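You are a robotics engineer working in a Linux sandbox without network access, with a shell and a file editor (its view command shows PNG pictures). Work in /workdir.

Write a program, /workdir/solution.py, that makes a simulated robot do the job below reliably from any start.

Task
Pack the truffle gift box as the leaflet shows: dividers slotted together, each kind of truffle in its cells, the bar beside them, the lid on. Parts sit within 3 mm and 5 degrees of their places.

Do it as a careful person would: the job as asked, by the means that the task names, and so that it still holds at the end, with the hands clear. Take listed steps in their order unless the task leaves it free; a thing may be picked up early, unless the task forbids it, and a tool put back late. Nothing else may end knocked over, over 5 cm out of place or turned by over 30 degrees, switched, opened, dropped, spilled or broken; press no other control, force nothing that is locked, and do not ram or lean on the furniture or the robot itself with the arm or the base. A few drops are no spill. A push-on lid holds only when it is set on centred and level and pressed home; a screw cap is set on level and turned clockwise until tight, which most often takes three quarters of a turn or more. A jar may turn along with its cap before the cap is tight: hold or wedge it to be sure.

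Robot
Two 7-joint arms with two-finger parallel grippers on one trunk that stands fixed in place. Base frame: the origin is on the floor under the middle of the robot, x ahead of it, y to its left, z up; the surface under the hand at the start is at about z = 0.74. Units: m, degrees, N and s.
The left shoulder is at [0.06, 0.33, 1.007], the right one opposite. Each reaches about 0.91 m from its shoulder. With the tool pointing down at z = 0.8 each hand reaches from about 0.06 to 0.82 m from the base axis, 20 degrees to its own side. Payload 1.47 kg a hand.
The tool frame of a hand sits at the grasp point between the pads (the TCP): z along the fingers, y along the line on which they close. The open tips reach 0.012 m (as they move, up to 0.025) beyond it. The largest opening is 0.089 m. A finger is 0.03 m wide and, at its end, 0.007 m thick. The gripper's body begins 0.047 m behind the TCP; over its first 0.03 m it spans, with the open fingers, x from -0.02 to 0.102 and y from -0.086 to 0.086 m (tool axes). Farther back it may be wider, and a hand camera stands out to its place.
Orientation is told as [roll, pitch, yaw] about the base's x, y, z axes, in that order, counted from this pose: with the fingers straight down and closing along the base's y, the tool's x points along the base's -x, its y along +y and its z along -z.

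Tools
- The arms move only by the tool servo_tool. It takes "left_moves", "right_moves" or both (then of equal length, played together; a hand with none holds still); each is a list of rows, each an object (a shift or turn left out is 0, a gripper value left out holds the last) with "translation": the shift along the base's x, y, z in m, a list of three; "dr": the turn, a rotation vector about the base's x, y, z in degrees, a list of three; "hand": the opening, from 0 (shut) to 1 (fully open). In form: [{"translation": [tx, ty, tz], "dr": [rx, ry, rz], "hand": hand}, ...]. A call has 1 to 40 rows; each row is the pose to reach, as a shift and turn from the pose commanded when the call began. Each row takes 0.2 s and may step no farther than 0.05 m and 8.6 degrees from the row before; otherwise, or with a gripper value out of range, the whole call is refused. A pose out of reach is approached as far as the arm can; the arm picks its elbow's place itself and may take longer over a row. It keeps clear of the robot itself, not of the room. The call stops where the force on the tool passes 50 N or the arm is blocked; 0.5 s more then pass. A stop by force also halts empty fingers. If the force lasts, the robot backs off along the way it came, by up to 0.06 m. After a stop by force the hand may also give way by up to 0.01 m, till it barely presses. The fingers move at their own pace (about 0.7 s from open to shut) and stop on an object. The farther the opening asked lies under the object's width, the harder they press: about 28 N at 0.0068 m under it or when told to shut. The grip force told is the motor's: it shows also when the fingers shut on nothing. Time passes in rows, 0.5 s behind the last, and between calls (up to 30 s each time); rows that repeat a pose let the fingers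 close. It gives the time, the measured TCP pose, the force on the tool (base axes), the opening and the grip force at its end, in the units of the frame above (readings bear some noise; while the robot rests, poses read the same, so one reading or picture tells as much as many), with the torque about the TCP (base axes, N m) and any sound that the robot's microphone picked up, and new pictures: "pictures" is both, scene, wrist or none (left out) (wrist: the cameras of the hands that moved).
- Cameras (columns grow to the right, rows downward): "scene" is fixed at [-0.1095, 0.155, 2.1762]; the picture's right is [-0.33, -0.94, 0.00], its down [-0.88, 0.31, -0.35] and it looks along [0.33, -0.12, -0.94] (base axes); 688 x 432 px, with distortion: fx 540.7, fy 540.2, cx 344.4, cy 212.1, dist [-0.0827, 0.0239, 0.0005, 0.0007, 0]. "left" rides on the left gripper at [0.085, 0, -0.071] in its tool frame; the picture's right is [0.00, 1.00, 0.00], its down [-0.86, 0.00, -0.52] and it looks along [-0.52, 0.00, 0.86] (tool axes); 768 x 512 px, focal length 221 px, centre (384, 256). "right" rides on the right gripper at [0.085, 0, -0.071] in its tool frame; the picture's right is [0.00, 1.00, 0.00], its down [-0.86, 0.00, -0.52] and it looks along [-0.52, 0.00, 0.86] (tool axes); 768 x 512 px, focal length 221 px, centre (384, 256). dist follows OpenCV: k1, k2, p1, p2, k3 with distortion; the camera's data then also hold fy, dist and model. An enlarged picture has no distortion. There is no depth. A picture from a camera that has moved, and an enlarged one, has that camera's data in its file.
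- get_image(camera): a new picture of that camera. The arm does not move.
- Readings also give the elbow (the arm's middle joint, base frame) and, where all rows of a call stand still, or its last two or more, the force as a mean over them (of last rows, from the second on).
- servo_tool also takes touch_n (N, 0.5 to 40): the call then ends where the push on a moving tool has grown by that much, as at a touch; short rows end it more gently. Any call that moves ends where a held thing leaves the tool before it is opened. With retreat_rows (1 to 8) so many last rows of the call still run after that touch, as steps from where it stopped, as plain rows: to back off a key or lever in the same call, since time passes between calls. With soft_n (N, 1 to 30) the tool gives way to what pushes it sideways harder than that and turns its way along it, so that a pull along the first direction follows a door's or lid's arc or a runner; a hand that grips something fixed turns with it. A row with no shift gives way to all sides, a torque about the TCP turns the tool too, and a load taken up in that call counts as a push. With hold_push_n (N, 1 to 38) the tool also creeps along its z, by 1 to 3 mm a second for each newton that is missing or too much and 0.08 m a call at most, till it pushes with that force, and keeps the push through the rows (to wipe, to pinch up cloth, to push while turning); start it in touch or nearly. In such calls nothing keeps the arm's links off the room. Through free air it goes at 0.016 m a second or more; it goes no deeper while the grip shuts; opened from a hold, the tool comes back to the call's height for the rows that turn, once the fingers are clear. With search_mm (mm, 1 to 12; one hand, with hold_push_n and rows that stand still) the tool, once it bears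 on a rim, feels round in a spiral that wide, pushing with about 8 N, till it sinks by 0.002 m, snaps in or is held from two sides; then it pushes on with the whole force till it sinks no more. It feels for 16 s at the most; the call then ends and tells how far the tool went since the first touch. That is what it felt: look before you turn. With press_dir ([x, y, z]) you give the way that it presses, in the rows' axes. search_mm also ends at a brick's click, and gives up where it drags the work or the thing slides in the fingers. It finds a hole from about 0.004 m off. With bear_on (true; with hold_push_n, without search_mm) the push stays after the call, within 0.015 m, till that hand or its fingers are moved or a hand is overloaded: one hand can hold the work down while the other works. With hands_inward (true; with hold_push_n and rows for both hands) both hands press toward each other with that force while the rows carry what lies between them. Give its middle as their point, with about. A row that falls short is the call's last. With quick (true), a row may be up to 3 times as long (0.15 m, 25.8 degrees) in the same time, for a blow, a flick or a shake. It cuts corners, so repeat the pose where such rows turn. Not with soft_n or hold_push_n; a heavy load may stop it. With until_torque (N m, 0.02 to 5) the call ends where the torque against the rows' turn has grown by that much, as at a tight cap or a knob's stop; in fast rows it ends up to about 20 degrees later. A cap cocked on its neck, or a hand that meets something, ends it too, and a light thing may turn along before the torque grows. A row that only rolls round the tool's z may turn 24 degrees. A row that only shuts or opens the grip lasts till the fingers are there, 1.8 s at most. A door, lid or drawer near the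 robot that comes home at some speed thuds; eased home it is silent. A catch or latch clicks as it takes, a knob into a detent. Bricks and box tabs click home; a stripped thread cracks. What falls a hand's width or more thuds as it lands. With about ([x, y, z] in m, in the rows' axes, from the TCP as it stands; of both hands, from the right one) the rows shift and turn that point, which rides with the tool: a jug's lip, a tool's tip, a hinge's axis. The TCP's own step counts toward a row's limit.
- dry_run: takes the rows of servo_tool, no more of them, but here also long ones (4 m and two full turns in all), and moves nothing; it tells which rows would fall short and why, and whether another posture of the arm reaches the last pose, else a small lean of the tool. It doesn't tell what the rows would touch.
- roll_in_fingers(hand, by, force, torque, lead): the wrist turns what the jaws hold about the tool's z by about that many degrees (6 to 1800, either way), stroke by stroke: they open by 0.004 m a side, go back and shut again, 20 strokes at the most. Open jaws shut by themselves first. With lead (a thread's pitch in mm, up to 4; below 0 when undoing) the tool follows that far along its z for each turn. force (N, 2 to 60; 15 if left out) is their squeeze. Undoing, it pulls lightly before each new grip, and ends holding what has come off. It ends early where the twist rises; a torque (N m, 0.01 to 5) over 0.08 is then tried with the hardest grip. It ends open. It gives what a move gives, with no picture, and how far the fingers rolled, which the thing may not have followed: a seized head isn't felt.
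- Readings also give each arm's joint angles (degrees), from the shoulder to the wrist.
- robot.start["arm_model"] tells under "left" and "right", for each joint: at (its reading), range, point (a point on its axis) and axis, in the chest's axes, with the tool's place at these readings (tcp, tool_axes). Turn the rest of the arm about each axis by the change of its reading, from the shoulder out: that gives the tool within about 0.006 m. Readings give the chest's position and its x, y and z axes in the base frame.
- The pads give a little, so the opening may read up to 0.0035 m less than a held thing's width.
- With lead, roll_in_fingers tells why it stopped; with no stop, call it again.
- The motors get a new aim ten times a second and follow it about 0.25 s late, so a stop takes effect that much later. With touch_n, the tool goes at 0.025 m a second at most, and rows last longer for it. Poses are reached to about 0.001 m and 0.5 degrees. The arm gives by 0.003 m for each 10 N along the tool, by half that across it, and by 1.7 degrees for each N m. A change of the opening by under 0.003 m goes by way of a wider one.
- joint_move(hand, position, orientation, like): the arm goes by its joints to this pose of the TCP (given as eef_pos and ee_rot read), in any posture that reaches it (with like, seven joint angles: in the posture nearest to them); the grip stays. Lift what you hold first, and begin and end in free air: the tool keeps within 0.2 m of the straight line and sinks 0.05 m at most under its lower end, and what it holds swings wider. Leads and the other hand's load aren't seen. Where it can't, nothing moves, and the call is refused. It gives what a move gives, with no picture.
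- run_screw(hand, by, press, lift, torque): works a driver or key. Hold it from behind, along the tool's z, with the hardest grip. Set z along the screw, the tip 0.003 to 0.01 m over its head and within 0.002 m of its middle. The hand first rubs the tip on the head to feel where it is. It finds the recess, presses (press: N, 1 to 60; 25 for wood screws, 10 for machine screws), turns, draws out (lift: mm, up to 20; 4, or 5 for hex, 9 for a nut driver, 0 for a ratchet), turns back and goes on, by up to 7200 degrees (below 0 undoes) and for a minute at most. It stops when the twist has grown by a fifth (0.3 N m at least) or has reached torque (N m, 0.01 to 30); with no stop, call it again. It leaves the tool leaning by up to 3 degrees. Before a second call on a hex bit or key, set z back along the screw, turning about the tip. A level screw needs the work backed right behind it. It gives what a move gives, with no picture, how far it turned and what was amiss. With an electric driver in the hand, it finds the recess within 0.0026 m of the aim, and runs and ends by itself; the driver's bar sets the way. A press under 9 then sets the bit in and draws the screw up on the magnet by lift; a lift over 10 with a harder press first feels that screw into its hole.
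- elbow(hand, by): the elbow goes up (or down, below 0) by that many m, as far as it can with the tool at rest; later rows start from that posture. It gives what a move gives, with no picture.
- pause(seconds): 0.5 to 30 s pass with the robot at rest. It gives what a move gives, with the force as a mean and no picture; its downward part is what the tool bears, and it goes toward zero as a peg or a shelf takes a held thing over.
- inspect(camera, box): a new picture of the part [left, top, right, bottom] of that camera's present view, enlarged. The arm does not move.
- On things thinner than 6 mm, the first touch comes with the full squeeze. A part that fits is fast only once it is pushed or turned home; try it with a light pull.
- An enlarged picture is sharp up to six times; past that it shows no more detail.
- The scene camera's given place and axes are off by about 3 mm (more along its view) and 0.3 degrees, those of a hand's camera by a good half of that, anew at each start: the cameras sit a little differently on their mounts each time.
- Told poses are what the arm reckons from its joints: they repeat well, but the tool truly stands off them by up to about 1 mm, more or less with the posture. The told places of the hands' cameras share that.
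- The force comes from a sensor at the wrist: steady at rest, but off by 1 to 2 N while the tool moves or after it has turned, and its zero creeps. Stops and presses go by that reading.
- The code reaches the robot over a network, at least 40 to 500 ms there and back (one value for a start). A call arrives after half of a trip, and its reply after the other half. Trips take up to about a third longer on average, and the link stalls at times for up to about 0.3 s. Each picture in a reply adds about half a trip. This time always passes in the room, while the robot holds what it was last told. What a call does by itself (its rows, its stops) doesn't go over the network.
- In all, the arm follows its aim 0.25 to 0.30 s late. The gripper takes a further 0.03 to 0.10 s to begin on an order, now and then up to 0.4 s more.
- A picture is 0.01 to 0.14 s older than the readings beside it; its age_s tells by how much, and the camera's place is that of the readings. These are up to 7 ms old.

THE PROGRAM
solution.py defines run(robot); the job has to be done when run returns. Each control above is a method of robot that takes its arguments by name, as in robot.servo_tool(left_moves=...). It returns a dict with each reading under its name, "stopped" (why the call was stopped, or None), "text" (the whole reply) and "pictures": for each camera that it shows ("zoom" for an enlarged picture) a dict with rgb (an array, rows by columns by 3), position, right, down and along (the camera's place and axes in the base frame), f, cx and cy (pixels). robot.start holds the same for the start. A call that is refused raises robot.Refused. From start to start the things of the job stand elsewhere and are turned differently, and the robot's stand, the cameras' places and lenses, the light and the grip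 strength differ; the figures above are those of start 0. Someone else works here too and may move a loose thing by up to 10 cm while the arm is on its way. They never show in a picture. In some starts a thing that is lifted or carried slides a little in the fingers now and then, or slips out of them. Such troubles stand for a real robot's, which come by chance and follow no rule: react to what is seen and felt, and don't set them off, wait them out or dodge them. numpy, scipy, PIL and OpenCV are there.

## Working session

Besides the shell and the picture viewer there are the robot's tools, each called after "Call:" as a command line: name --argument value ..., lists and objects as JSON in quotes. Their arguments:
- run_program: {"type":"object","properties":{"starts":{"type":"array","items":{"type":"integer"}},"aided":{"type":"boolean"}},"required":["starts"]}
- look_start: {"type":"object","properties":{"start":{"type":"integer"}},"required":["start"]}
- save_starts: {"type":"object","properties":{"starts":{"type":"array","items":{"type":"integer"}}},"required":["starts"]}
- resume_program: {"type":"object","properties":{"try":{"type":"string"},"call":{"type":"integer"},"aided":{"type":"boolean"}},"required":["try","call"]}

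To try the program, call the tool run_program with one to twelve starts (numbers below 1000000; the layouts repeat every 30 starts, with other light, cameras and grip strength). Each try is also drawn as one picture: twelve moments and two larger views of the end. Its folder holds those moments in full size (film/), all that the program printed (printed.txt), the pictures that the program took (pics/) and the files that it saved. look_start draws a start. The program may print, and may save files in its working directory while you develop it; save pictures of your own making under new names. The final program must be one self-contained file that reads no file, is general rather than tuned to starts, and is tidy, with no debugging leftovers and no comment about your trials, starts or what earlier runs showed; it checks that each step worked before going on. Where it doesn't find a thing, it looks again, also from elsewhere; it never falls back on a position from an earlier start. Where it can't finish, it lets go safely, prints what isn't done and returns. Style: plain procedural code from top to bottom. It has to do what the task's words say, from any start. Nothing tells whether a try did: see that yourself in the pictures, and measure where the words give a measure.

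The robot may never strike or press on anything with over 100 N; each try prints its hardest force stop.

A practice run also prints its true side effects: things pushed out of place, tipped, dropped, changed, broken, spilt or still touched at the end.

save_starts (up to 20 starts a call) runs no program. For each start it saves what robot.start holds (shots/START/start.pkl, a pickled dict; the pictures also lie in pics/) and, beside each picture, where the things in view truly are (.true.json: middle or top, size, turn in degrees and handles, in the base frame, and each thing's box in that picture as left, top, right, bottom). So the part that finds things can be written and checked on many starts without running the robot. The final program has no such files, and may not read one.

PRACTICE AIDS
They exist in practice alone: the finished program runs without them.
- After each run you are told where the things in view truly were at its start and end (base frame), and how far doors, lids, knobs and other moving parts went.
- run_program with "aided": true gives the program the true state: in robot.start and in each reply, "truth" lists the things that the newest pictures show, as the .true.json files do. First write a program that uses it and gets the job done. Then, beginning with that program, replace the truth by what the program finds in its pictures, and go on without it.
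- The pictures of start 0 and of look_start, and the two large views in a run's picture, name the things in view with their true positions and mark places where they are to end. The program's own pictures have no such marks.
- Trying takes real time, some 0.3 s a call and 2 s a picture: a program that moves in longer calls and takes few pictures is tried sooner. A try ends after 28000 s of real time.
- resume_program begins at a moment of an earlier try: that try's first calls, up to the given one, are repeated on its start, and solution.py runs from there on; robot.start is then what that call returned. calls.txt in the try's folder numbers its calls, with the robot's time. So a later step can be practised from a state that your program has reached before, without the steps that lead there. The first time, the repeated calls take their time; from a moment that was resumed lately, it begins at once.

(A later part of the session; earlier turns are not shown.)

```bash
cd /workdir && cat parts/10_base.py parts/15_parts.py parts/20_motion.py
```

```text
"""Packs the truffle gift box: short dividers, long dividers, truffles kind by kind, the bar, the lid.

Each part is modelled as a set of coloured cuboids. It is found roughly by its colours in the hand cameras' pictures,
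and measured by fitting the model's edges to them. The same model keeps the hands clear of things. Every part is looked
at once it has been set down; one that has been moved, has fallen or sits wrong is sought and handled again.
Lengths are in metres and angles in degrees, unless said otherwise; a frame is a 4 x 4 pose.
"""
import itertools
from types import SimpleNamespace

import cv2
import numpy as np
from scipy.spatial.transform import Rotation

inv = np.linalg.inv
norm = np.linalg.norm
state = SimpleNamespace()


class Stuck(Exception):
    """The job cannot go on."""


class Dropped(Exception):
    """A held thing has left the fingers, somewhere on the way from where it was taken."""


# ---------------------------------------------------------------- poses

DOWN = np.diag([-1.0, 1.0, -1.0])
UP = np.array([0.0, 0.0, 1.0])


def pose(axes=np.eye(3), place=(0, 0, 0)):
    result = np.eye(4)
    result[:3, :3] = axes
    result[:3, 3] = place
    return result


def shift(x=0.0, y=0.0, z=0.0):
    return pose(place=(x, y, z))


def turn(axis, degrees):
    return pose(Rotation.from_euler(axis, degrees, degrees=True).as_matrix())


def twist(step):
    return pose(Rotation.from_rotvec(step[3:]).as_matrix(), step[:3])


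def apply(frame, points):
    return np.asarray(points) @ frame[:3, :3].T + frame[:3, 3]


def unit(vector):
    return vector / (norm(vector, axis=-1, keepdims=True) + 1e-12)


def wrap(degrees, period=360):
    return (degrees + period / 2) % period - period / 2


def heading(vector):
    return np.degrees(np.arctan2(vector[1], vector[0]))


def tilt_of(axis):
    return np.degrees(np.arccos(np.clip(axis[..., 2], -1, 1)))


def lean_to(axis):
    """The shortest turn that takes the vertical to this axis, as a rotation vector."""
    return unit(np.cross(UP, axis)) * np.radians(tilt_of(axis))[..., None]


def difference(a, b):
    """Distance in metres and angle in degrees between two poses."""
    angle = Rotation.from_matrix(a[:3, :3].T @ b[:3, :3]).magnitude()
    return norm(a[:3, 3] - b[:3, 3]), np.degrees(angle)


def tool_at(place, yaw, pitch=0.0):
    """A tool pose with the fingers down; a positive pitch raises the camera's side."""
    return shift(*place) @ turn('z', yaw) @ turn('y', pitch) @ pose(DOWN)


# ---------------------------------------------------------------- the parts

TABLE = 0.74
NEUTRAL, PURPLE, GOLD, ORANGE, CUP, COCOA, COCONUT, PISTACHIO, RASPBERRY, WOOD, PRINT, HIDDEN = range(12)
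KINDS = {COCOA: 'cocoa', COCONUT: 'coconut', PISTACHIO: 'pistachio', RASPBERRY: 'raspberry'}

# Each colour as log(red/green), log(blue/green) and log brightness against white, then their spreads.
COLOURS = np.array([[0.00, 0.01, -0.30, 0.025, 0.026, 0.70],
                    [0.37, 0.28, -0.90, 0.090, 0.070, 0.50],
                    [0.19, -0.40, -0.70, 0.070, 0.090, 0.50],
                    [0.55, -0.66, -0.55, 0.090, 0.170, 0.50],
                    [0.19, -0.07, -1.50, 0.065, 0.050, 0.35],
                    [0.33, -0.16, -1.10, 0.040, 0.045, 0.35],
                    [0.03, -0.04, -0.20, 0.016, 0.019, 0.45],
                    [-0.14, -0.60, -0.70, 0.060, 0.130, 0.45],
                    [0.68, 0.22, -0.65, 0.090, 0.070, 0.45],
                    [0.23, -0.34, -0.75, 0.030, 0.060, 0.40],
                    [0.00, 0.01, -0.30, 0.025, 0.026, 0.70]], np.float32)
GOLD_HUE = 28
SHADE = np.float32([0.04, -0.075, 0])  # how white things warm as their log brightness falls by one

# The box's frame lies on the table under its middle, with x toward the orange strip.
FLOOR = 0.005
DIVIDER_HEIGHT = 0.020
SHORT_PLACES = [-0.0665, -0.0175, 0.0315, 0.0805]
LONG_PLACES = [0.0245, -0.0245]
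LONG_MIDDLE = -0.0125
BAR_PLACE = 0.1025
COLUMNS = [-0.091, -0.042, 0.007, 0.056]
ROWS = [0.049, 0.0, -0.049]
PATTERN = [[COCOA, COCONUT, PISTACHIO, RASPBERRY],
           [RASPBERRY, COCOA, COCONUT, PISTACHIO],
           [PISTACHIO, RASPBERRY, COCOA, COCONUT]]

# A truffle's frame lies in the middle of its ball, with z from the cup to the top.
BALL = 0.016
CUP_RIM = (0.0167, -0.0035)
CUP_FOOT = (0.013, -0.017)


def block(x, y, z, colour):
    """A cuboid; x and y are ranges in millimetres, or half widths about zero."""
    ranges = [r if isinstance(r, tuple) else (-r, r) for r in (x, y, z)]
    return [end / 1000 for r in ranges for end in sorted(r)] + [colour]


def ring(inner, outer, z, colour, corners=True):
    """Four cuboids round a rectangle."""
    span = outer if corners else inner
    return ([block(span[0], (s * inner[1], s * outer[1]), z, colour) for s in (-1, 1)]
            + [block((s * inner[0], s * outer[0]), span[1], z, colour) for s in (-1, 1)])


BOX = ([block(122.75, 80.9, (0.5, 5), PURPLE), block((93, 112), 60, (4, 5.2), ORANGE)]
       + ring((114, 72), (117, 75), (5, 25.4), GOLD, corners=False)
       + ring((114, 72), (115.2, 73.2), (25.4, 27), GOLD, corners=False)
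       + [block((1000 * x - 7, 1000 * x + 7), (66 * s, 72 * s), (5, 24), HIDDEN)
          for x in SHORT_PLACES for s in (-1, 1)])
LID_TOP = ring((105.9, 65.9), (121.2, 79.25), (37, 38.5), PURPLE)
LID = (ring((118.2, 76.25), (121.2, 79.25), (0, 37), PURPLE) + LID_TOP
       + [block(6, 79.6, (38.3, 38.8), GOLD), block(18, 18, (38.5, 57), HIDDEN)]
       + [block(7, (79 * s, 80 * s), (0, 38), HIDDEN) for s in (-1, 1)])
SHORT = [block(71, 1.5, (0, 20), GOLD)]
LONG = [block(100.5, 1.5, (0, 20), GOLD)]
BAR = [block(60, 9.5, (0, 27), ORANGE)]
RACK_PITCH = 0.033
RACK = [block(60, 95, (0, 5), WOOD)] + [block((45 * s, 55 * s), (y - 6, y + 6), (5, 15), WOOD)
                                        for s in (-1, 1) for y in 1000 * RACK_PITCH * np.arange(-2.5, 3)]
LEAFLET = [block((0, 150), 212, (0, 303), PRINT)]
LEAFLET_LEAN = 30
WALL = [block((0, 200), 1500, (0, 1000), HIDDEN)]
WALL_BEHIND_LEAFLET = 0.203
TABLE_DEPTH, TABLE_WIDTH = 0.49, 0.98
TRUFFLE = [block(16.5, 16.5, (-17, 15), HIDDEN)]


def thing(name, frame, blocks, **more):
    return SimpleNamespace(name=name, frame=frame, blocks=list(blocks), **more)


def named(name):
    return [item for item in state.things if item.name == name]


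def forget(item):
    state.things = [other for other in state.things if other is not item]


def on_table(points, aside=0.02):
    """Whether these points lie over the table, or no farther than this beyond its ends."""
    behind, across = np.moveaxis(points[..., :2] - named('wall')[0].frame[:2, 3], -1, 0)
    return (behind > -TABLE_DEPTH) & (behind < 0.01) & (abs(across) < TABLE_WIDTH / 2 + aside)


def corners_of(blocks):
    return np.array([corner for b in blocks for corner in itertools.product(b[0:2], b[2:4], b[4:6])])


def moved_blocks(frame, blocks):
    """The cuboids of a part that sits squarely at this frame in another."""
    result = []
    for b in blocks:
        corners = apply(frame, corners_of([b]))
        middle, half = corners.mean(0), np.round(abs(frame[:3, :3])) @ np.subtract(b[1:6:2], b[0:6:2]) / 2
        result.append(list(np.column_stack([middle - half, middle + half]).ravel()) + [b[6]])
    return result


def rack_slot(index):
    return shift(0, (index - 2.5) * RACK_PITCH, FLOOR)


def racked(indices):
    return [b for i in indices for b in moved_blocks(rack_slot(i), SHORT if i < 4 else LONG)]


def tip_depth(opening):
    """How far the finger tips reach beyond the tool's point."""
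    return 0.0249 - 2.5 * (opening - 0.017) ** 2


def gripper_blocks(opening):
    """The gripper, its camera and its fingers, in the tool's frame."""
    tip, half = 1000 * tip_depth(opening), 500 * opening
    blocks = [block((-24, 30), 52, (-100, -47), HIDDEN), block(45, 50, (-280, -100), HIDDEN),
              block((-56, -30), 18, (-121, -79), HIDDEN), block((71, 108), 17, (-98, -62), HIDDEN),
              block((30, 80), 8, (-125, -85), HIDDEN)]
    for s in (-1, 1):
        blocks += [block(16, (s * half, s * (half + 6.6)), (tip - 9, tip), HIDDEN),
                   block(16, (s * half, s * (half + 13.5)), (tip - 42, tip - 9), HIDDEN),
                   block(14, (s * half, s * (half + 28)), (-47, tip - 42), HIDDEN),
                   block(8, (s * half, s * (53 + 0.76 * half)), (-62, tip - 58), HIDDEN)]
    return blocks


# ---------------------------------------------------------------- moving the arms

HANDS = ('left', 'right')
OTHER = {'left': 'right', 'right': 'left'}
SHOULDER = {'left': np.array([0.06, 0.33, 1.007]), 'right': np.array([0.06, -0.33, 1.007])}
FULL_OPENING = 0.0888
FINGER_ROOM = 0.011


def reading(hand, name):
    return np.array(state.reply[f'{hand}_{name}'])


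def width(hand):
    return float(reading(hand, 'width'))


def tool(hand):
    axes = Rotation.from_euler('xyz', reading(hand, 'ee_rot'), degrees=True).as_matrix()
    return pose(axes @ DOWN, reading(hand, 'eef_pos'))


def gripper(hand):
    return thing('hand', tool(hand), gripper_blocks(width(hand)))


def bearing(hand, place):
    return heading(place - SHOULDER[hand])


def yaw_and_lean(frame):
    lean = lean_to(-frame[:3, 2])
    upright = Rotation.from_rotvec(-lean).as_matrix() @ frame[:3, :3] @ DOWN
    return heading(upright[:, 0]), lean


def wrist_angle(hand, frame):
    """The tool's yaw counted from one stop of the last joint; the other stop is near 360."""
    return (yaw_and_lean(frame)[0] - bearing(hand, frame[:3, 3])) % 360


def within_reach(hand, frame):
    along = frame[:3, 2]
    arm = frame[:3, 3] - 0.247 * along - SHOULDER[hand]
    stretch = np.hypot(arm @ along, norm(np.cross(arm, along)) - 0.076)
    return 0.12 < stretch < 0.64 and frame[0, 3] > 0.22 and 25 < wrist_angle(hand, frame) < 335


def effort(hand, start, goal):
    """How much turning, in degrees, the way between two tool poses takes."""
    leaning = np.degrees(norm(yaw_and_lean(goal)[1] - yaw_and_lean(start)[1]))
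    return abs(wrist_angle(hand, goal) - wrist_angle(hand, start)) + leaning


def path(hand, start, goal, step):
    """Poses along the straight line, turning the way that keeps the last joint off its stops."""
    lean0, lean1 = yaw_and_lean(start)[1], yaw_and_lean(goal)[1]
    wrist0, wrist1 = wrist_angle(hand, start), wrist_angle(hand, goal)
    swing = wrap(bearing(hand, goal[:3, 3]) - bearing(hand, start[:3, 3]))
    turning = np.hypot(wrist1 - wrist0 + swing, np.degrees(norm(lean1 - lean0)))
    count = int(max(norm(goal[:3, 3] - start[:3, 3]) / step, turning / 7.5)) + 1
    poses = []
    for part in np.arange(1, count + 1) / count:
        axes = Rotation.from_rotvec(lean0 + part * (lean1 - lean0)).as_matrix()
        yaw = yaw_and_lean(start)[0] + part * (wrist1 - wrist0 + swing)
        poses.append(pose(axes, start[:3, 3] + part * (goal[:3, 3] - start[:3, 3])) @ tool_at((0, 0, 0), yaw))
    return poses


def rows_for(hand, poses):
    start, rows, last = state.aim[hand], [], np.zeros(3)
    for p in poses:
        turned = Rotation.from_matrix(p[:3, :3] @ start[:3, :3].T).as_rotvec(degrees=True)
        last = min(turned, turned - 360 * unit(turned), key=lambda option: norm(option - last))
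        rows.append({'translation': (p[:3, 3] - start[:3, 3]).tolist(), 'dr': last.tolist()})
    return rows


def servo(hand, poses, opening=None, **options):
    """Plays the poses and keeps track of the commanded one; True if the last was reached."""
    rows, start, aim = rows_for(hand, poses), state.aim[hand][:3, 3], poses[-1].copy()
    if opening is not None:
        for row in rows:
            row['hand'] = float(np.clip(opening / FULL_OPENING, 0, 1))
    state.reply = state.robot.servo_tool(**{hand + '_moves': rows}, **options)
    now = tool(hand)
    if state.reply['stopped']:
        line = unit(aim[:3, 3] - start)
        aim[:3, 3] = start + line * (line @ (now[:3, 3] - start))
    elif norm(aim[:3, 3] - start) > 0.1:
        aim[:3, 3] += 0.25 * (now[:3, 3] - aim[:3, 3])
    distance, angle = difference(now, aim)
    on_course = distance < 0.004 and angle < 2.5
    state.aim[hand] = aim if on_course else now
    for holder, held in state.held.items():
        if held:
            held.frame = tool(holder) @ held.grip
            if reading(holder, 'grip_force') < 1.5 or width(holder) < 0.001:
                state.held[holder] = None
                held.frame[:3, 3] = (held.frame[:3, 3] + held.taken_at) / 2
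                set_fingers(holder, width(holder) + FINGER_ROOM)
                raise Dropped(held)
    return on_course and not state.reply['stopped']


def play(hand, poses, opening=None, **options):
    poses = poses + poses[-1:]
    return all(servo(hand, poses[first:first + 36], opening, **options) for first in range(0, len(poses), 36))


def move(hand, goal, step=0.015, **options):
    return play(hand, path(hand, state.aim[hand], goal, step), **options)


def set_fingers(hand, opening):
    servo(hand, [state.aim[hand]] * 2, opening)
    return width(hand)


def can_follow(hand, poses):
    rows = rows_for(hand, poses)[::-1][::1 + len(poses) // 30][::-1]
    return 'every row is in reach' in state.robot.dry_run(**{hand + '_moves': rows})['text']


def take_posture(hand, goal):
    """Goes to a pose in free air with the elbow up, in the plane of the arm; False if the joints find no way."""
    joint = wrist_angle(hand, goal) - 180
    swing = bearing(hand, goal[:3, 3])
    like = [-swing, -15, 0, 110, 0, 80, joint] if hand == 'left' else [swing, -15, 0, 110, 0, 80, -joint]
    angles = Rotation.from_matrix(goal[:3, :3] @ DOWN).as_euler('xyz', degrees=True)
    try:
        state.reply = state.robot.joint_move(hand=hand, position=goal[:3, 3].tolist(),
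                                             orientation=angles.tolist(), like=[float(j) for j in like])
    except state.robot.Refused:
        return False
    state.aim[hand] = tool(hand)
    return True
```

```bash
cd /workdir && cat parts/25_routes.py parts/40_looking.py parts/45_handling.py
```

```text
# ---------------------------------------------------------------- keeping clear of things

def surface_points(blocks):
    points = []
    for b in blocks:
        sizes = np.subtract(b[1:6:2], b[0:6:2])
        counts = (sizes / max(0.006, 0.4 * sizes.min())).astype(int) + 2
        grid = np.indices(counts).reshape(3, -1).T / (counts - 1)
        points.append(b[0:6:2] + sizes * grid[(grid % 1 == 0).any(1)])
    return np.vstack(points)


def outline_of(hand, opening=None):
    """Points on the gripper, in the tool's frame."""
    return surface_points(gripper_blocks(width(hand) if opening is None else opening))


def laden_outline(hand, opening):
    """Points on the gripper, at the wider of its present opening and this one, and on what it holds."""
    points, held = outline_of(hand, max(width(hand), opening or 0)), state.held[hand]
    return np.vstack([points, apply(held.grip, surface_points(held.blocks))]) if held else points


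def obstacles(hand, but=()):
    things = [item for item in state.things if all(item is not other for other in (state.held[hand], *but))]
    return things + [gripper(OTHER[hand])]


def clearance(frame, outline, things, floor=TABLE):
    """The least gap, up to 0.05 m, between an outline at this pose and the things or the floor."""
    points = apply(frame, outline)
    gap = min(0.05, points[:, 2].min() - floor)
    for item in things:
        local, extent = apply(inv(item.frame), points), np.array(item.blocks)
        low, high = extent[:, 0:6:2], extent[:, 1:6:2]
        local = local[((local > low.min(0) - max(gap, 0)) & (local < high.max(0) + max(gap, 0))).all(1)]
        if len(local) and item.name == 'truffle':
            gap = min(gap, norm(local, axis=1).min() - CUP_RIM[0])
        elif len(local):
            beyond = np.maximum(low - local[:, None], local[:, None] - high)
            extra = 0.03 if item.name == 'hand' else 0
            gap = min(gap, (norm(np.maximum(beyond, 0), axis=2) + np.minimum(beyond.max(2), 0)).min() - extra)
    return gap


def routes(hand, start, goal):
    """Ways between two poses, as their stops: straight, then higher and nearer; a load stays over the table."""
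    yield [start, goal]
    nearest = named('wall')[0].frame[0, 3] - TABLE_DEPTH + 0.08 if state.held[hand] else 0.28
    for back, lift in sorted(itertools.product((0, 0.06, 0.13, 0.2, 0.3), (0, 0.03, 0.07, 0.15, 0.25)), key=sum):
        corners = [start.copy(), goal.copy()]
        for corner in corners:
            corner[0, 3] = min(corner[0, 3], max(nearest, start[0, 3] - back, goal[0, 3] - back))
            corner[2, 3] = max(start[2, 3], goal[2, 3]) + lift
        if all(within_reach(hand, corner) for corner in corners):
            yield [start, *corners, goal]


def poses_through(hand, stops, step):
    """The poses along a route, with a short halt at each stop so that the arm does not cut the corner."""
    for start, stop in zip(stops, stops[1:]):
        yield from path(hand, start, stop, step) + [stop]


def room_at(frame, outline, things):
    """The gap to the things and to the leaflet, and the height over anything that may have been moved unseen."""
    return np.array([clearance(frame, outline, things), clearance(frame, outline, named('leaflet'), 0) - 0.005,
                     apply(frame, outline)[:, 2].min() - TABLE - 0.045])


def has_room(frame, outline, things, margin, ends):
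    """Whether this pose keeps the margin; near an end of the way, that end's room is enough."""
    usual = [room - 0.0015 + 0.25 * max(0, norm(frame[:3, 3] - place) - 0.012) for place, room in ends]
    return (room_at(frame, outline, things) > np.minimum(margin, np.min(usual, 0))).all()


def follow_route(hand, goal, opening=None, then=()):
    """Goes to a pose by a clear way; False if there is none. The poses in `then` must be in reach from there."""
    start, things = state.aim[hand], obstacles(hand)
    outline, opening = laden_outline(hand, opening), None if state.held[hand] else opening
    ends = [(end[:3, 3], room_at(end, outline, things)) for end in (start, goal)]
    refusals = 0
    for margin, stops in itertools.product((0.02, 0.009, 0.003), routes(hand, start, goal)):
        if all(has_room(p, outline, things, margin, ends) for p in poses_through(hand, stops, 0.01)):
            poses = list(poses_through(hand, stops, 0.035))[:-1]
            if can_follow(hand, poses + list(then)):
                return play(hand, poses, opening)
            refusals += 1
            if refusals == 3:
                break
    return False


def untwist(hand):
    """Gives the arm its plain posture high over the table: far out if the upper arm leans forward, else near."""
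    for out in (0.2, 0) if reading(hand, 'joint angles')[1] > 0 else (0, 0.2):
        start, goal = state.aim[hand], shift(out) @ PARKING[hand]
        if not follow_route(hand, goal):
            lift = max(0, min(0.12, goal[2, 3] - start[2, 3])) * UP
            way = np.vstack([np.linspace(0, lift, 6), np.linspace(lift, goal[:3, 3] - start[:3, 3], 30)])
            play(hand, [shift(*step) @ start for step in way])
        if state.aim[hand][2, 3] > TABLE + 0.3 and take_posture(hand, goal):
            return


def travel(hand, goal, opening=None, then=()):
    """Follows a route; an arm that has wound up is untwisted first, or with a load only if it finds no way."""
    if state.watching == hand:
        state.watching = None
    joints = reading(hand, 'joint angles')
    if abs(joints[2]) > 60 or abs(joints[4]) > 100 or joints[5] < 0:
        if state.held[hand] and follow_route(hand, goal, opening, then):
            return True
        untwist(hand)
    return follow_route(hand, goal, opening, then)


# ---------------------------------------------------------------- looking

CUBE = corners_of([block(1000, 1000, 1000, HIDDEN)])
WIDE_SIDES = ([-0.08, 0.08, 0.33], [-0.08, -0.08, 0.33])
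NEAR_SIDES = ([-0.07, -0.05, 0.24], [-0.03, 0.06, 0.22])
PARKING = {'left': tool_at((0.38, 0.47, 1.12), 270), 'right': tool_at((0.38, -0.42, 1.12), 270)}
SURVEY = {'left': [tool_at((0.55, 0.45, 1.15), 270), tool_at((0.52, 0.22, 1.15), 270)],
          'right': [tool_at((0.4, -0.2, 1.15), 340), tool_at((0.6, -0.22, 1.15), 340),
                    tool_at((0.52, 0.02, 1.15), 0)]}


def take_view(hand, window):
    picture = state.robot.inspect(camera=hand, box=[int(edge) for edge in window])['pictures']['zoom']
    return make_view(hand, picture, [gripper(h) for h in HANDS])


def snap(hand, points):
    """A picture enlarged to these points."""
    lens = state.lens[hand]
    size = np.array(lens.rgb.shape[1::-1])
    pixels = np.clip(project(lens, apply(inv(tool(hand)), points)), 0, size)
    low, high = pixels.min(0) - 6, pixels.max(0) + 6
    half = np.array([3, 2]) * int(np.clip(((high - low) / [6, 4]).max() + 1, 22, size[0] // 6))
    middle = np.clip((low + high) // 2, half, size - half)
    return take_view(hand, [*(middle - half), *(middle + half)])


def extent_of(item, margin=0.0):
    corners = corners_of(item.blocks)
    return apply(item.frame, np.where(CUBE < 0, corners.min(0) - margin, corners.max(0) + margin))


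def share_in_sight(hand, frame, points, things):
    """The share of the points that this hand's camera would see, clear of its fingers, from a tool pose."""
    eye = (frame @ state.lens[hand].camera)[:3, 3]
    x, y, z = ((points - eye) @ frame[:3, :3]).T
    depth, _ = cast(things, eye, points - eye)
    return np.mean((x < 0.28 * z) & (x > -0.68 * z) & (abs(y) < 1.1 * z) & (depth > 0.9))


def look_from(hand, points, offset, opening=None, avoid=(), yaws=None):
    """Brings the camera to about this offset from the points, and takes a picture of them."""
    middle, things, outline = points.mean(0), obstacles(hand), laden_outline(hand, opening)
    tall = [item for item in things if item.name in ('leaflet', 'hand')]
    mount = state.lens[hand].camera[:3, 3]
    homeward = unit((SHOULDER[hand] + [0.25, 0, 0] - middle) * [1, 1, 0]) + 0.5 * UP
    options = []
    if yaws is None:
        yaws = yaw_and_lean(state.aim[hand])[0] + np.arange(0, 360, 15)
    for back, pitch, yaw in itertools.product((0, 0.04, 0.08, 0.14, 0.2), (0, 15, 30, -15), yaws):
        frame = tool_at(middle + offset + back * homeward, yaw, -pitch) @ shift(*-mount)
        if within_reach(hand, frame):
            cost = effort(hand, state.aim[hand], frame) + 2 * abs(pitch) + 1500 * back
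            options.append((cost + 2500 * (1 - share_in_sight(hand, frame, points, tall)), frame))
    tried = 0
    for _, frame in sorted(options, key=lambda option: option[0]):
        if tried < 6 and clearance(frame, outline, things + list(avoid), TABLE + 0.045) > 0.02:
            tried += 1
            if travel(hand, frame, opening):
                return snap(hand, points)
    raise Stuck(f'the {hand} hand finds no place to look from')


def park(hand):
    if difference(state.aim[hand], PARKING[hand])[0] > 0.01 and not travel(hand, PARKING[hand]):
        raise Stuck(f'the {hand} hand finds no way back')


def call_hand(place, preferred):
    """The preferred hand if it reaches this place pointing down, else the nearer one; the other is parked."""
    distances = {hand: norm((place - SHOULDER[hand])[:2]) for hand in HANDS}
    hand = preferred if distances[preferred] < 0.7 else min(distances, key=distances.get)
    park(OTHER[hand])
    return hand


def survey(aside=0.0):
    """Pictures of the whole table from both hands."""
    views = []
    for hand in HANDS:
        park(OTHER[hand])
        for frame in SURVEY[hand]:
            if travel(hand, shift(aside, aside) @ frame):
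                views.append(take_view(hand, [192, 20, 576, 276]))
    return views


def look_again(item, hand):
    """Seeks a thing that is not where it was: first near there, then on the whole table."""
    around = item.frame[:3, 3] + CUBE * [0.15, 0.15, 0]
    covers = named('leaflet') + [held for held in state.held.values() if held]
    for aside in (None, 0, -0.06):
        views = [look_from(hand, around, side) for side in WIDE_SIDES] if aside is None else survey(aside)
        score, frame = search(views, item.marks, range(0, 360, 4), covers)
        if score > 0.6:
            item.frame = frame
            if fit(views, item) > 0.4:
                park(OTHER[hand])
                return
    raise Stuck(f'the {item.name} is nowhere to be seen')


def locate(item, hand):
    """Measures a thing on the table from two sides."""
    for _ in range(3):
        before = item.frame
        views = [look_from(hand, extent_of(item, 0.01), side) for side in NEAR_SIDES]
        if fit(views, item) > 0.6:
            return
        item.frame = before
        look_again(item, hand)
    raise Stuck(f'the {item.name} cannot be measured')


# ---------------------------------------------------------------- picking and placing

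def backed(frame, distance):
    return frame @ shift(z=-distance)


def raised(frame, height):
    return shift(z=height) @ frame


def lower(hand, goal, force, beyond=0.0):
    """Goes to the goal, or a little beyond, unless it touches first; returns how far it stayed short."""
    way = unit(goal[:3, 3] - state.aim[hand][:3, 3])
    move(hand, shift(*beyond * way) @ goal, step=0.004, touch_n=force)
    return float((goal[:3, 3] - tool(hand)[:3, 3]) @ way)


def take_hold(hand, item):
    item.grip, item.taken_at = inv(tool(hand)) @ item.frame, item.frame[:3, 3].copy()
    state.held[hand] = item


def let_go(hand, opening):
    state.held[hand] = None
    set_fingers(hand, opening)


def approach(hand, base, grips, opening, height=0.035, floor=TABLE):
    """Brings the hand over the best of these (cost, tool pose on a thing) that is free; returns it, or None."""
    outline, things, options = outline_of(hand, opening), obstacles(hand, but=[base]), []
    ranked = [(cost + effort(hand, state.aim[hand], base.frame @ grip), grip) for cost, grip in grips
              if all(within_reach(hand, backed(base.frame @ grip, back)) for back in (0, height))]
    for cost, grip in sorted(ranked, key=lambda option: option[0]):
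        if sum(total < cost for total, _ in options) >= 12:
            break
        gaps = (clearance(backed(base.frame @ grip, back), outline, things, floor) for back in (0, 0.012, height))
        gaps = list(itertools.takewhile(lambda gap: gap > 0.0005, gaps))
        if len(gaps) == 3:
            options.append((cost + 40000 * max(0, 0.005 - min(gaps)), grip))
    for _, grip in sorted(options, key=lambda option: option[0])[:12]:
        if travel(hand, backed(base.frame @ grip, height), opening, then=[base.frame @ grip]):
            return grip
    return None


def grasp(hand, goal, thickness, beyond=0.0):
    """Goes in to a grip and shuts the fingers; True if they hold something about this thick, else it backs off."""
    opening = width(hand)
    move(hand, backed(goal, 0.02))
    if lower(hand, goal, 5, beyond) < 0.002 and 0.5 * thickness < set_fingers(hand, 0) < thickness + 0.003:
        return True
    set_fingers(hand, opening)
    move(hand, backed(goal, 0.035))
    return False


def still_there(hand, item):
    """A last look from over the grip; True if the thing has hardly moved."""
    before = item.frame
    if fit([snap(hand, extent_of(item, 0.01))], item, reach=0.004) < 0.55:
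        item.frame = before
        locate(item, hand)
        return False
    distance, angle = difference(before, item.frame)
    return distance < 0.005 and angle < 3


def pick(hand, base, grips, thickness):
    """Shuts the fingers by one of these (cost, grip) on a thing that stands on the table; True if they hold."""
    for _ in range(4):
        grip = approach(hand, base, grips, thickness + FINGER_ROOM)
        if grip is None:
            return False
        if still_there(hand, base):
            return grasp(hand, base.frame @ grip, thickness)
    return False


def seat_for(hand, seats, grip):
    """Of these seats in the box, the lowest that this grip can serve, with the least turning; or None."""
    outline, things, usable = outline_of(hand, 0.03), named('leaflet') + named('wall'), []
    for seat in seats:
        goal = state.box.frame @ seat @ grip
        if all(within_reach(hand, raised(goal, z)) for z in (0, 0.05)) and clearance(goal, outline, things, 0) > 0.005:
            usable.append((effort(hand, state.aim[hand], goal) + 200000 * seat[2, 3], seat))
    return min(usable, key=lambda option: option[0])[1] if usable else None


def clear_of_box(hand, seat, grip, opening):
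    """The seat, raised until the fingers have room to open there."""
    outline = outline_of(hand, opening)
    return next(raised(seat, z) for z in np.arange(0, 0.2, 0.0005)
                if clearance(state.box.frame @ raised(seat, z) @ grip, outline, [state.box]) > 0.0013)


def watch_box(hand, farther=0):
    """Sets the idle hand's camera where it sees the box from the side, out of the working hand's way."""
    if state.watching != hand or farther:
        offset = np.array([-0.16, (0.25 + farther) * np.sign(SHOULDER[hand][1]), 0.19])
        points = apply(state.box.frame, corners_of([block(123, 81, (0, 60), HIDDEN)]))
        room = thing('room', shift(*state.box.frame[:3, 3]), [block(185, 185 + 1000 * farther, (0, 400), HIDDEN)])
        look_from(hand, points, offset, 0.004, [room])
        state.watching = hand


def box_views(hand, points):
    """Pictures from the working and the watching hand, with the box measured in them; None if it has moved."""
    hands = [hand] + [state.watching] * (state.watching == OTHER[hand])
    views, before = [snap(h, points) for h in hands], state.box.frame
    if fit(views, state.box) > 0.5:
        return views
    state.box.frame = before
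    look_again(state.box, hand)
    return None


def view_from_above(hand, points, height):
    """A picture from straight above these points of the box, with the box measured in it."""
    for _ in range(3):
        before = state.box.frame
        view = look_from(hand, apply(before, points), height * UP)
        if fit([view], state.box, reach=0.004) > 0.45:
            return view
        state.box.frame = before
        locate(state.box, hand)
    raise Stuck('the box cannot be measured')


def measure_held(hand, item, views, spread):
    """Measures how the thing sits in the fingers, in which it may have slid; True if it shows in the views."""
    for reach, slid in ((0.008, 0), (0.008, 0.008), (0.016, 0), (0.008, 0.016)):
        item.frame = raised(tool(hand) @ item.grip, -slid)
        if fit(views, item, spread, reach) > 0.5:
            fit(views[:1], item, spread * [1, 1, 0, 0, 0, 1], reach=0.004)
            take_hold(hand, item)
            return True
    return False


def line_up(hand, item, hover, spread):
    """Carries the held thing to just over a seat in the box and measures both there; returns the seat."""
    for _ in range(6):
        for farther in (0, 0.06, 0.14):
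            watch_box(OTHER[hand], farther)
            seat, grip = seat_for(hand, item.seats, inv(item.grip)), inv(item.grip)
            if seat is not None and travel(hand, state.box.frame @ seat @ hover @ grip,
                                           then=[raised(state.box.frame @ seat @ grip, z) for z in (0.03, 0)]):
                break
        else:
            raise Stuck(f'there is no way to the box with the {item.name}')
        views = box_views(hand, np.vstack([extent_of(state.box), extent_of(item, 0.01)]))
        if views and measure_held(hand, item, views, spread):
            distance, angle = difference(item.frame, state.box.frame @ seat @ hover)
            if distance < 0.005 and angle < 2:
                return seat
    raise Stuck(f'the {item.name} cannot be lined up with the box')


def is_home(views, item, seat, spread):
    """Whether these pictures show the thing on its seat."""
    item.frame = state.box.frame @ seat
    if not views or fit_lit(views, item, spread) < 0.4:
        return False
    distance, angle = difference(item.frame, state.box.frame @ seat)
    return distance < 0.0025 and angle < 4


def joins_box(views, item, seat, spread):
    """Whether a thing that was let go in the box is home; if so, it counts as a part of the box from now on."""
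    if not is_home(views, item, seat, spread):
        return False
    forget(item)
    state.box.blocks += moved_blocks(seat, item.blocks)
    return True
```

```bash
cd /workdir && cat parts/47_mending.py parts/50_job.py parts/52_dividers.py parts/56_bar_lid.py parts/60_run.py
```

```text
# ---------------------------------------------------------------- cuboids: dividers and bar

def thickness_of(item, side=0):
    """What lies between the fingers when they come from above (side 0) or from one of the other long sides."""
    return item.blocks[0][5] if side % 2 else 2 * item.blocks[0][3]


def is_flat(item, side):
    return thickness_of(item, side + 1) < item.depth


def feel_of(item, side):
    """How far the fingers go on past a grip on a flat side, unless they touch what the thing lies on."""
    return 0.005 if is_flat(item, side) else 0


def side_grip(item, side, along, yaw, roll=0, pitch=0):
    """A grip on a long side, with the hand rolled about the thing's length and pitched along it."""
    depth = 0.0008 if is_flat(item, side) else item.depth
    lower_edge = thickness_of(item, side) / 2 * np.sin(np.radians(abs(roll))) * (thickness_of(item, side) > 0.01)
    face = shift(z=item.blocks[0][5] / 2) @ turn('x', 90 * side) @ shift(along, 0, thickness_of(item, side + 1) / 2)
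    leaning = shift(z=-depth / 2) @ turn('x', roll) @ turn('y', pitch)
    return face @ leaning @ tool_at((0, 0, tip_depth(0.01) - depth / 2 - lower_edge), yaw)


def top_grips(hand, item, rolls=range(-36, 37, 2), pitches=(0,)):
    """The grips, with their costs, by which this hand can set the thing into the box."""
    return [(60 * abs(roll) + 150 * abs(pitch) + 15000 * abs(along), side_grip(item, 0, along, yaw, roll, pitch))
            for (along, yaw), pitch in itertools.product(item.holds, pitches)
            if seat_for(hand, item.seats, side_grip(item, 0, along, yaw, 0, pitch)) is not None for roll in rolls]


def passing_grips(hand, item, side, rolls=(0,)):
    """Any grips on this side; cheaper where they leave the other hand room for a grip on the top."""
    wanted = np.array([grip[0, 3] for _, grip in top_grips(OTHER[hand], item, [0])])
    end = item.blocks[0][1]
    return [(1500 + 60 * abs(roll) + 3000 * abs(along) + 1500 * (abs(wanted - along) < 0.048).all()
             + 1500 * (abs(along) > end - 0.005), side_grip(item, side, along, yaw, roll))
            for along, yaw, roll in itertools.product(np.linspace(-end - 0.002, end + 0.002, 17), (0, 180), rolls)]


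def hold_square(hand, item):
    """Takes hold of a cuboid, which the pads have centred and turned square, unless it is a card caught askew."""
    grip = inv(tool(hand)) @ item.frame
    normal = max((sign * grip[:3, k] for k in (1, 2) for sign in (-1, 1)), key=lambda axis: axis[1])
    askew = np.arccos(min(1, normal[1]))
    caught = is_flat(item, 1) and width(hand) > 0.01 and askew > np.radians(10)
    squaring = Rotation.from_rotvec(unit(np.cross(normal, [0, 1, 0])) * askew * (not caught)).as_matrix()
    grip = shift(z=0.02) @ pose(squaring) @ shift(z=-0.02) @ grip
    item.frame = tool(hand) @ shift(y=-apply(grip, corners_of(item.blocks))[:, 1].mean()) @ grip
    take_hold(hand, item)


def meetings(giver, item, grips, opening):
    """Poses in the air where the other hand can take the held thing by one of these grips, best first."""
    taker, held, options = OTHER[giver], inv(item.grip), []
    outlines = {giver: outline_of(giver), taker: outline_of(taker, opening)}
    fingers = [thing('fingers', held, gripper_blocks(width(giver) + FINGER_ROOM))]
    things = [other for other in state.things if other is not item]
    for cost, grip in grips:
        if abs(held[:3, 2] @ grip[:3, 2]) > 0.5 or clearance(grip, outlines[taker], fingers, -1) < 0.008:
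            continue
        holds = {giver: held, taker: grip}
        leftward, up = unit(holds['right'][:3, 2] - holds['left'][:3, 2]), -unit(held[:3, 2] + grip[:3, 2])
        for back, yaw in itertools.product((0.03, 0.09), range(-45, 46, 15)):
            place = shift(state.box.frame[0, 3] - back, np.clip(state.box.frame[1, 3], -0.1, 0.1), TABLE + 0.12)
            frame = place @ turn('z', yaw) @ pose([np.cross(leftward, up), leftward, up])
            tools = {hand: frame @ holds[hand] for hand in HANDS}
            if all(within_reach(h, tools[h]) and clearance(tools[h], outlines[h], things) > 0.02 for h in HANDS):
                twisted = sum(max(0, abs(wrist_angle(hand, tools[hand]) - 180) - 120) for hand in HANDS)
                options.append((cost + 4 * abs(yaw) + 10 * twisted + 500 * back, frame, grip))
    return sorted(options, key=lambda option: option[0])


def hand_over(giver, item, side, grips):
    """Passes the held thing to the other hand, by one of these grips on this side; True if that hand has it."""
    taker, thickness = OTHER[giver], thickness_of(item, side)
    for _, frame, grip in meetings(giver, item, grips, thickness + FINGER_ROOM)[:6]:
        park(taker)
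        if not (travel(giver, frame @ inv(item.grip))
                and travel(taker, backed(frame @ grip, 0.05), thickness + FINGER_ROOM, then=[frame @ grip])):
            continue
        views = [snap(hand, extent_of(item, 0.01)) for hand in (taker, giver)]
        if fit(views, item, SPREAD * [3, 2, 2, 10, 2, 2], reach=0.006) > 0.4:
            take_hold(giver, item)
        state.held[giver] = None
        if grasp(taker, tool(giver) @ item.grip @ grip, thickness, feel_of(item, side)):
            hold_square(taker, item)
            set_fingers(giver, width(giver) + FINGER_ROOM)
            move(giver, backed(state.aim[giver], 0.07))
            return True
        state.held[giver] = item
    return False


# ---------------------------------------------------------------- picking up what has fallen

def find_fallen(hand, item):
    """Seeks a thing round where it was lost, then on the whole table, and measures it; returns the hand for it."""
    forget(item)
    around = np.append(item.frame[:2, 3], TABLE) + CUBE * [0.17, 0.17, 0]
    for aside, enough in ((None, 0.5), (0, 0.4), (-0.06, 0.3)):
        park(OTHER[hand])
        views = [look_from(hand, around, side) for side in WIDE_SIDES] if aside is None else survey(aside)
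        if fit_colour(views, item) > 0.25:
            hand = call_hand(item.frame[:3, 3], hand)
            across = unit(np.cross(UP, item.frame[:3, 0]))
            views = [look_from(hand, extent_of(item, 0.015), 0.19 * UP + step * across) for step in (0, -0.11, 0.11)]
            if (fit_colour(views, item) > 0.6 and fit_lit(views, item, SPREAD * [3, 3, 3, 8, 4, 4], 0.006) > enough
                    and extent_of(item)[:, 2].min() > TABLE - 0.006):
                state.things.append(item)
                if item.name != 'lid':
                    turn_right_way(views, item)
                return hand
    raise Stuck(f'a fallen {item.name} is nowhere to be seen')


def pick_cuboid(hand, item):
    """Picks up a cuboid however it lies, and passes it on till it is held by its top; returns that hand, or None."""
    upper = sorted(range(4), key=lambda side: (item.frame @ side_grip(item, side, 0, 0))[2, 2])[:2]
    for room, side in itertools.product((FINGER_ROOM, 0.005), upper):
        final = top_grips(hand, item) if side == 0 else []
        grips = final + passing_grips(hand, item, side, range(-42, 43, 6))
        grip = approach(hand, item, grips, thickness_of(item, side) + room)
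        if grip is not None:
            break
    if grip is None or not grasp(hand, item.frame @ grip, thickness_of(item, side), feel_of(item, side)):
        return None
    hold_square(hand, item)
    move(hand, raised(state.aim[hand], 0.035), step=0.008)
    if any(grip is other for _, other in final):
        return hand
    for _ in range(4):
        if hand_over(hand, item, 0, top_grips(OTHER[hand], item, [0])):
            return OTHER[hand]
        if not any(hand_over(hand, item, side, passing_grips(OTHER[hand], item, side)) for side in range(4)):
            break
        hand = OTHER[hand]
    raise Stuck(f'a fallen {item.name} cannot be turned upright')


def put_in(hand, item, pick_up, pick_again, insert):
    """Picks a part up and sets it in, anew from wherever it falls or sits wrong; True if it went in at once."""
    for attempt in range(8):
        try:
            if attempt:
                hand = find_fallen(hand, item)
                if item is state.bar and over_box(item.frame[:3, 3]) and bar_is_home(hand, item):
                    return False
            holder = pick_again(hand, item) if attempt else pick_up(hand, item)
            if holder and insert(holder, item):
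                return attempt == 0
        except Dropped:
            print(f'The {item.name} slipped out of the fingers.')
    raise Stuck(f'the {item.name} cannot be brought to its place')


# ---------------------------------------------------------------- getting ready

# The wrist's angle, and the camera's place from the box.
CALIBRATION_VIEWS = ((300, [-0.03, -0.05, 0.27]), (210, [-0.02, 0.05, 0.3]), (120, [-0.06, -0.03, 0.24]),
                     (45, [0.02, 0.0, 0.3]), (90, [-0.06, 0.06, 0.21]))


def begin(robot):
    """Sets up what the program keeps track of: the arms, the cameras and the things on the table."""
    state.robot, state.reply, state.things = robot, robot.start, []
    state.aim = {hand: tool(hand) for hand in HANDS}
    state.held, state.watching = dict.fromkeys(HANDS), None
    state.packed, state.flat_spots, state.false_spots = [], [], []
    state.mount = {hand: np.eye(4) for hand in HANDS}
    state.lens = {hand: make_view(hand, robot.start['pictures'][hand], []) for hand in HANDS}
    for hand in HANDS:
        state.lens[hand].camera = inv(tool(hand)) @ state.lens[hand].camera


def find_things(views):
    """Makes a model of the table from these pictures; True if every large thing shows well in them."""
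    state.white = {hand: white_of([view for view in views if view.hand == hand]) for hand in HANDS}
    worst, foot = search(views, LEAFLET_MARKS, [0])
    things = [thing('leaflet', foot @ turn('y', LEAFLET_LEAN), LEAFLET),
              thing('wall', foot @ shift(WALL_BEHIND_LEAFLET - 0.01), WALL)]
    for name, blocks, pattern in (('box', BOX, BOX_MARKS), ('rack', RACK + racked(range(6)), rack_marks(range(6))),
                                  ('lid', LID, LID_MARKS), ('bar', BAR, BAR_MARKS)):
        score, frame = search(views, pattern, range(0, 360, 4), things)
        things.append(thing(name, frame, blocks, marks=pattern))
        setattr(state, name, things[-1])
        worst = min(worst, score)
    state.things = things if worst > 0.35 else []
    return worst > 0.35


def calibrate(hand):
    """Finds how the camera sits on this hand, from pictures of the box with the hand turned all ways."""
    park(OTHER[hand])
    for _ in range(3):
        before, views = state.box.frame, []
        for wrist, offset in CALIBRATION_VIEWS:
            yaws = bearing(hand, before[:3, 3]) + wrist + np.array([-20, 0, 20])
            views.append(look_from(hand, extent_of(state.box, 0.01), offset, yaws=yaws))
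        if fit(views, state.box, mount_spread=ROUGH_MOUNT) > 0.7:
            return
        state.box.frame, state.mount[hand] = before, np.eye(4)
        look_again(state.box, hand)
    raise Stuck(f'the {hand} camera cannot be calibrated on the box')


def measure_wall(hand):
    """Finds the dark line where the table meets the wall, to the left of the leaflet."""
    wall = named('wall')[0]
    grid = 0.001 * np.moveaxis(np.mgrid[-10:45, 230:470:4, 0:1], 0, -1)[:, :, 0]
    view = look_from(hand, apply(wall.frame, grid[::18, ::59].reshape(-1, 3)), [-0.13, 0, 0.27])
    brightness = tints(sample(view.rgb, project(view, apply(wall.frame, grid))))[..., 2]
    profile = np.percentile(brightness - brightness[-1], 75, axis=1)
    if profile.min() < -0.1:
        wall.frame = wall.frame @ shift(grid[profile.argmin(), 0, 0])


def get_ready():
    """Raises the hands, finds the parts and calibrates the hand cameras."""
    for hand in HANDS:
        move(hand, shift(z=1.15 - state.aim[hand][2, 3]) @ state.aim[hand], step=0.04, opening=0.01)
    for hand in HANDS:
        take_posture(hand, PARKING[hand])
    for aside in (0, 0.06, -0.06):
        views = survey(aside)
        if find_things(views):
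            break
    else:
        raise Stuck('the parts are not all to be seen')
    seek_truffles(views)
    calibrate('right')
    calibrate('left')
    measure_wall('left')


# ---------------------------------------------------------------- dividers

NUDGES = ((0, 0), (0, 0), (0.0008, 0), (-0.0008, 0), (0, 0.0012), (0, -0.0012), (0.0016, 0), (-0.0016, 0))


def make_divider(index):
    """A short divider fits either way round; a long one is held between two crossings, with its near end in view."""
    if index < 4:
        blocks, holds = SHORT, [(0, 0), (0, 180)]
        seats = [shift(SHORT_PLACES[index], 0, FLOOR) @ turn('z', yaw) for yaw in (90, -90)]
        notches = [(x, 0, DIVIDER_HEIGHT - z) for x in LONG_PLACES for z in (0.001, 0.003, 0.005)]
    else:
        blocks, holds = LONG, [(-0.0265, 0), (0.0195, 180)]
        seats = [shift(LONG_MIDDLE, LONG_PLACES[index - 4], FLOOR)]
        notches = [(x - LONG_MIDDLE, 0, z) for x in SHORT_PLACES for z in (0.002, 0.004, 0.006)]
    return thing('divider', state.rack.frame @ rack_slot(index), blocks,
                 index=index, colour=GOLD, depth=0.01, holds=holds, seats=seats, signs=np.array(notches))


def pick_divider(hand, divider):
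    """Draws a divider out of the rack; returns the hand, or None."""
    rack, slot, rest = state.rack, rack_slot(divider.index), range(divider.index + 1, 6)
    outline = outline_of(hand, thickness_of(divider) + FINGER_ROOM)
    beside = [thing('rack', inv(slot), RACK + racked(rest))]
    grips = [(cost, slot @ grip) for cost, grip in top_grips(hand, divider) if clearance(grip, outline, beside, -1) > 0]
    rack.blocks, rack.marks = RACK + racked([divider.index, *rest]), rack_marks([divider.index, *rest])
    held = pick(hand, rack, grips, thickness_of(divider))
    rack.blocks, rack.marks, divider.frame = RACK + racked(rest), rack_marks(rest), rack.frame @ slot
    if not held:
        return None
    state.things.append(divider)
    hold_square(hand, divider)
    move(hand, backed(state.aim[hand], 0.03), step=0.006)
    return hand


def insert_divider(hand, divider):
    """Feels the divider into its guides and presses it down; True if it is seen to be home."""
    for tries, nudge in enumerate(NUDGES):
        for height in (0.06, 0.036) if tries else (0.036,):
            hover = shift(-0.016 * np.sign(divider.grip[0, 0]), 0.014, height)
            seat = line_up(hand, divider, hover, SPREAD * [3, 0.4, 2, 0.7, 3, 0.4])
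        goal = state.box.frame @ seat @ shift(*nudge) @ inv(divider.grip)
        play(hand, path(hand, state.aim[hand], raised(goal, 0.03), 0.006) + [raised(goal, 0.026)] * 2)
        if lower(hand, goal, 3) < 0.0203 and lower(hand, raised(goal, -0.004), 8) < 0.006:
            let_go(hand, thickness_of(divider) + FINGER_ROOM)
            move(hand, raised(goal, 0.04))
            return joins_box(box_views(hand, extent_of(state.box)), divider, seat, SPREAD * [0.3, 1, 2, 2, 3, 1])
        move(hand, raised(goal, 0.036), step=0.006)
    raise Stuck('a divider does not go in')


def fit_dividers(indices):
    for index in indices:
        if state.watching != 'right':
            park('right')
            locate(state.rack, 'left')
            watch_box('right')
        put_in('left', make_divider(index), pick_divider, pick_cuboid, insert_divider)


# ---------------------------------------------------------------- the bar

def pick_bar(hand, bar):
    """Lifts the bar by its top; returns the hand, or None."""
    park(OTHER[hand])
    locate(bar, hand)
    if not pick(hand, bar, top_grips(hand, bar, range(-28, 29, 4), (0, -8, 8)), thickness_of(bar)):
        return None
    hold_square(hand, bar)
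    move(hand, backed(state.aim[hand], 0.03), step=0.008)
    return hand


def bar_is_home(hand, bar):
    """Whether the bar stands on the orange strip with its letters up."""
    before, seat = bar.frame, bar.seats[0]
    views = [view_from_above(hand, apply(seat @ shift(y=side), CUBE * [0.085, 0.085, 0.027]), 0.22)
             for side in (-0.025, 0.025)]
    bar.frame = state.box.frame @ seat
    turn_right_way(views, bar)
    if tilt_of(bar.frame[:3, 2]) < 90 and joins_box(views, bar, seat, SPREAD * [3, 3, 0, 0, 0, 3]):
        return True
    bar.frame = before
    return False


def insert_bar(hand, bar):
    """Stands the bar on the orange strip; True if it is seen to be there."""
    for nudge in (-0.0004, -0.002, 0.001):
        seat = line_up(hand, bar, shift(z=0.042), SPREAD * [2, 0.4, 2, 2, 3, 0.5])
        goal = state.box.frame @ shift(nudge) @ clear_of_box(hand, seat, inv(bar.grip), 0.026) @ inv(bar.grip)
        move(hand, raised(goal, 0.03))
        if lower(hand, goal, 5) < 0.008:
            break
        move(hand, raised(goal, 0.04), step=0.006)
    else:
        raise Stuck('the bar does not go in')
    let_go(hand, 0.026)
    move(hand, raised(goal, 0.04))
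    return bar_is_home(hand, bar)


def pack_bar():
    bar = state.bar
    bar.colour, bar.depth = ORANGE, 0.007
    bar.holds = list(itertools.product((0, 0.015, -0.015, 0.03, -0.03, 0.042, -0.042), (0, 180)))
    bar.seats = [shift(BAR_PLACE, 0, FLOOR) @ turn('z', yaw) for yaw in (90, -90)]
    bar.signs = np.array([(x, y, 0.027) for x in np.arange(-0.04, 0.04, 0.001) for y in (-0.002, 0.002)])
    if not put_in('right', bar, pick_bar, pick_cuboid, insert_bar) or box_was_moved():
        pack_truffles()


# ---------------------------------------------------------------- the lid

BOW_WIDTH = 0.036


def bow_grips(hand, lid):
    grips = [tool_at((0, 0, 0.0415 + tip_depth(0.03)), yaw) for yaw in range(0, 360, 90)]
    return [(0, grip) for grip in grips if seat_for(hand, lid.seats, grip) is not None]


def seat_under(lid):
    """The seat over which the lid sits squarely on the box, or None."""
    for seat in lid.seats:
        distance, angle = difference(lid.frame, state.box.frame @ seat)
        if distance < 0.008 and angle < 2:
            return seat
    return None


def pick_lid(hand, lid):
    """Lifts the lid by its bow; returns the hand, or None."""
    park(OTHER[hand])
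    locate(lid, hand)
    if not pick(hand, lid, bow_grips(hand, lid), BOW_WIDTH):
        return None
    lid.first_place = lid.frame
    take_hold(hand, lid)
    move(hand, raised(state.aim[hand], 0.04), step=0.008)
    return hand


def lay_aside(hand, lid):
    """Puts the held lid back on the table, if there is room, and goes over the truffles again; True if it did."""
    aside = min((lid.first_place @ turn('z', yaw) @ inv(lid.grip) for yaw in (0, 180)),
                key=lambda frame: abs(wrist_angle(hand, frame) - 180))
    if (clearance(lid.first_place, surface_points(lid.blocks), obstacles(hand), 0) < 0
            or not travel(hand, raised(aside, 0.02), then=[aside])):
        return False
    lower(hand, aside, 4, beyond=0.004)
    let_go(hand, BOW_WIDTH + FINGER_ROOM)
    move(hand, raised(aside, 0.05))
    pack_truffles()
    return True


def pick_fallen_lid(hand, lid):
    """Takes the lid however it lies; one that fell askew on the box may have shifted the truffles."""
    grip = approach(hand, lid, bow_grips(hand, lid), BOW_WIDTH + FINGER_ROOM)
    if (grip is None or fit([snap(hand, extent_of(lid, 0.01))], lid, SPREAD * 2, reach=0.006) < 0.45
            or not grasp(hand, lid.frame @ grip, BOW_WIDTH)):
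        return None
    take_hold(hand, lid)
    if seat_under(lid) is not None:
        return hand
    on_box = clearance(lid.frame, surface_points(lid.blocks), [state.box], 0) < 0.003
    move(hand, raised(state.aim[hand], 0.045), step=0.008)
    return pick_lid('left', lid) if on_box and lay_aside(hand, lid) else hand


def lower_lid(hand, lid):
    """Brings the held lid level over the box and down on it; returns its seat, or None if it was laid aside."""
    for _ in range(4):
        seat = line_up(hand, lid, shift(z=0.04), SPREAD * [2, 2, 2, 3, 3, 3])
        if box_was_moved() and lay_aside(hand, lid):
            return None
        goal = state.box.frame @ seat @ inv(lid.grip)
        move(hand, raised(goal, 0.034))
        if lower(hand, goal, 6) < 0.003:
            return seat
        move(hand, raised(goal, 0.04), step=0.006)
    raise Stuck('the lid does not go on')


def set_lid_on(hand, lid):
    """Sets the lid on and presses it home; True if it is seen to be there."""
    seat = lower_lid(hand, lid) if seat_under(lid) is None else seat_under(lid)
    if seat is None:
        return False
    lower(hand, raised(state.aim[hand], -0.012), 15)
    let_go(hand, BOW_WIDTH + FINGER_ROOM)
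    move(hand, raised(state.aim[hand], 0.055))
    return is_home([snap(h, extent_of(lid, 0.01)) for h in (hand, OTHER[hand])], lid, seat, SPREAD * 2)


def close_lid():
    lid = state.lid
    lid.colour, lid.first_place = PURPLE, lid.frame
    lid.seats = [shift(z=FLOOR) @ turn('z', yaw) for yaw in (0, 180)]
    put_in('left', lid, pick_lid, pick_fallen_lid, set_lid_on)


# ---------------------------------------------------------------- the job

def withdraw(hand):
    """Sets down what the hand still holds, and takes the hand out of the way."""
    try:
        if state.held[hand]:
            lower(hand, shift(z=TABLE - state.aim[hand][2, 3]) @ state.aim[hand], 3)
            let_go(hand, width(hand) + FINGER_ROOM)
            move(hand, backed(state.aim[hand], 0.04))
        travel(hand, PARKING[hand])
    except Dropped:
        withdraw(hand)


def run(robot):
    begin(robot)
    steps = [('finding the parts', get_ready, ()),
             ('the short dividers', fit_dividers, [range(4)]),
             ('the long dividers', fit_dividers, [range(4, 6)]),
             ('the truffles', pack_truffles, ()),
             ('the bar', pack_bar, ()),
             ('the lid', close_lid, ())]
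    for number, (_, step, arguments) in enumerate(steps):
        try:
            step(*arguments)
        except (Stuck, robot.Refused) as trouble:
            print(f'Stopped: {trouble}. Not done:', ', '.join(name for name, _, _ in steps[number:]))
            break
    else:
        print('The box is packed and closed.')
    for hand in HANDS:
        withdraw(hand)
```

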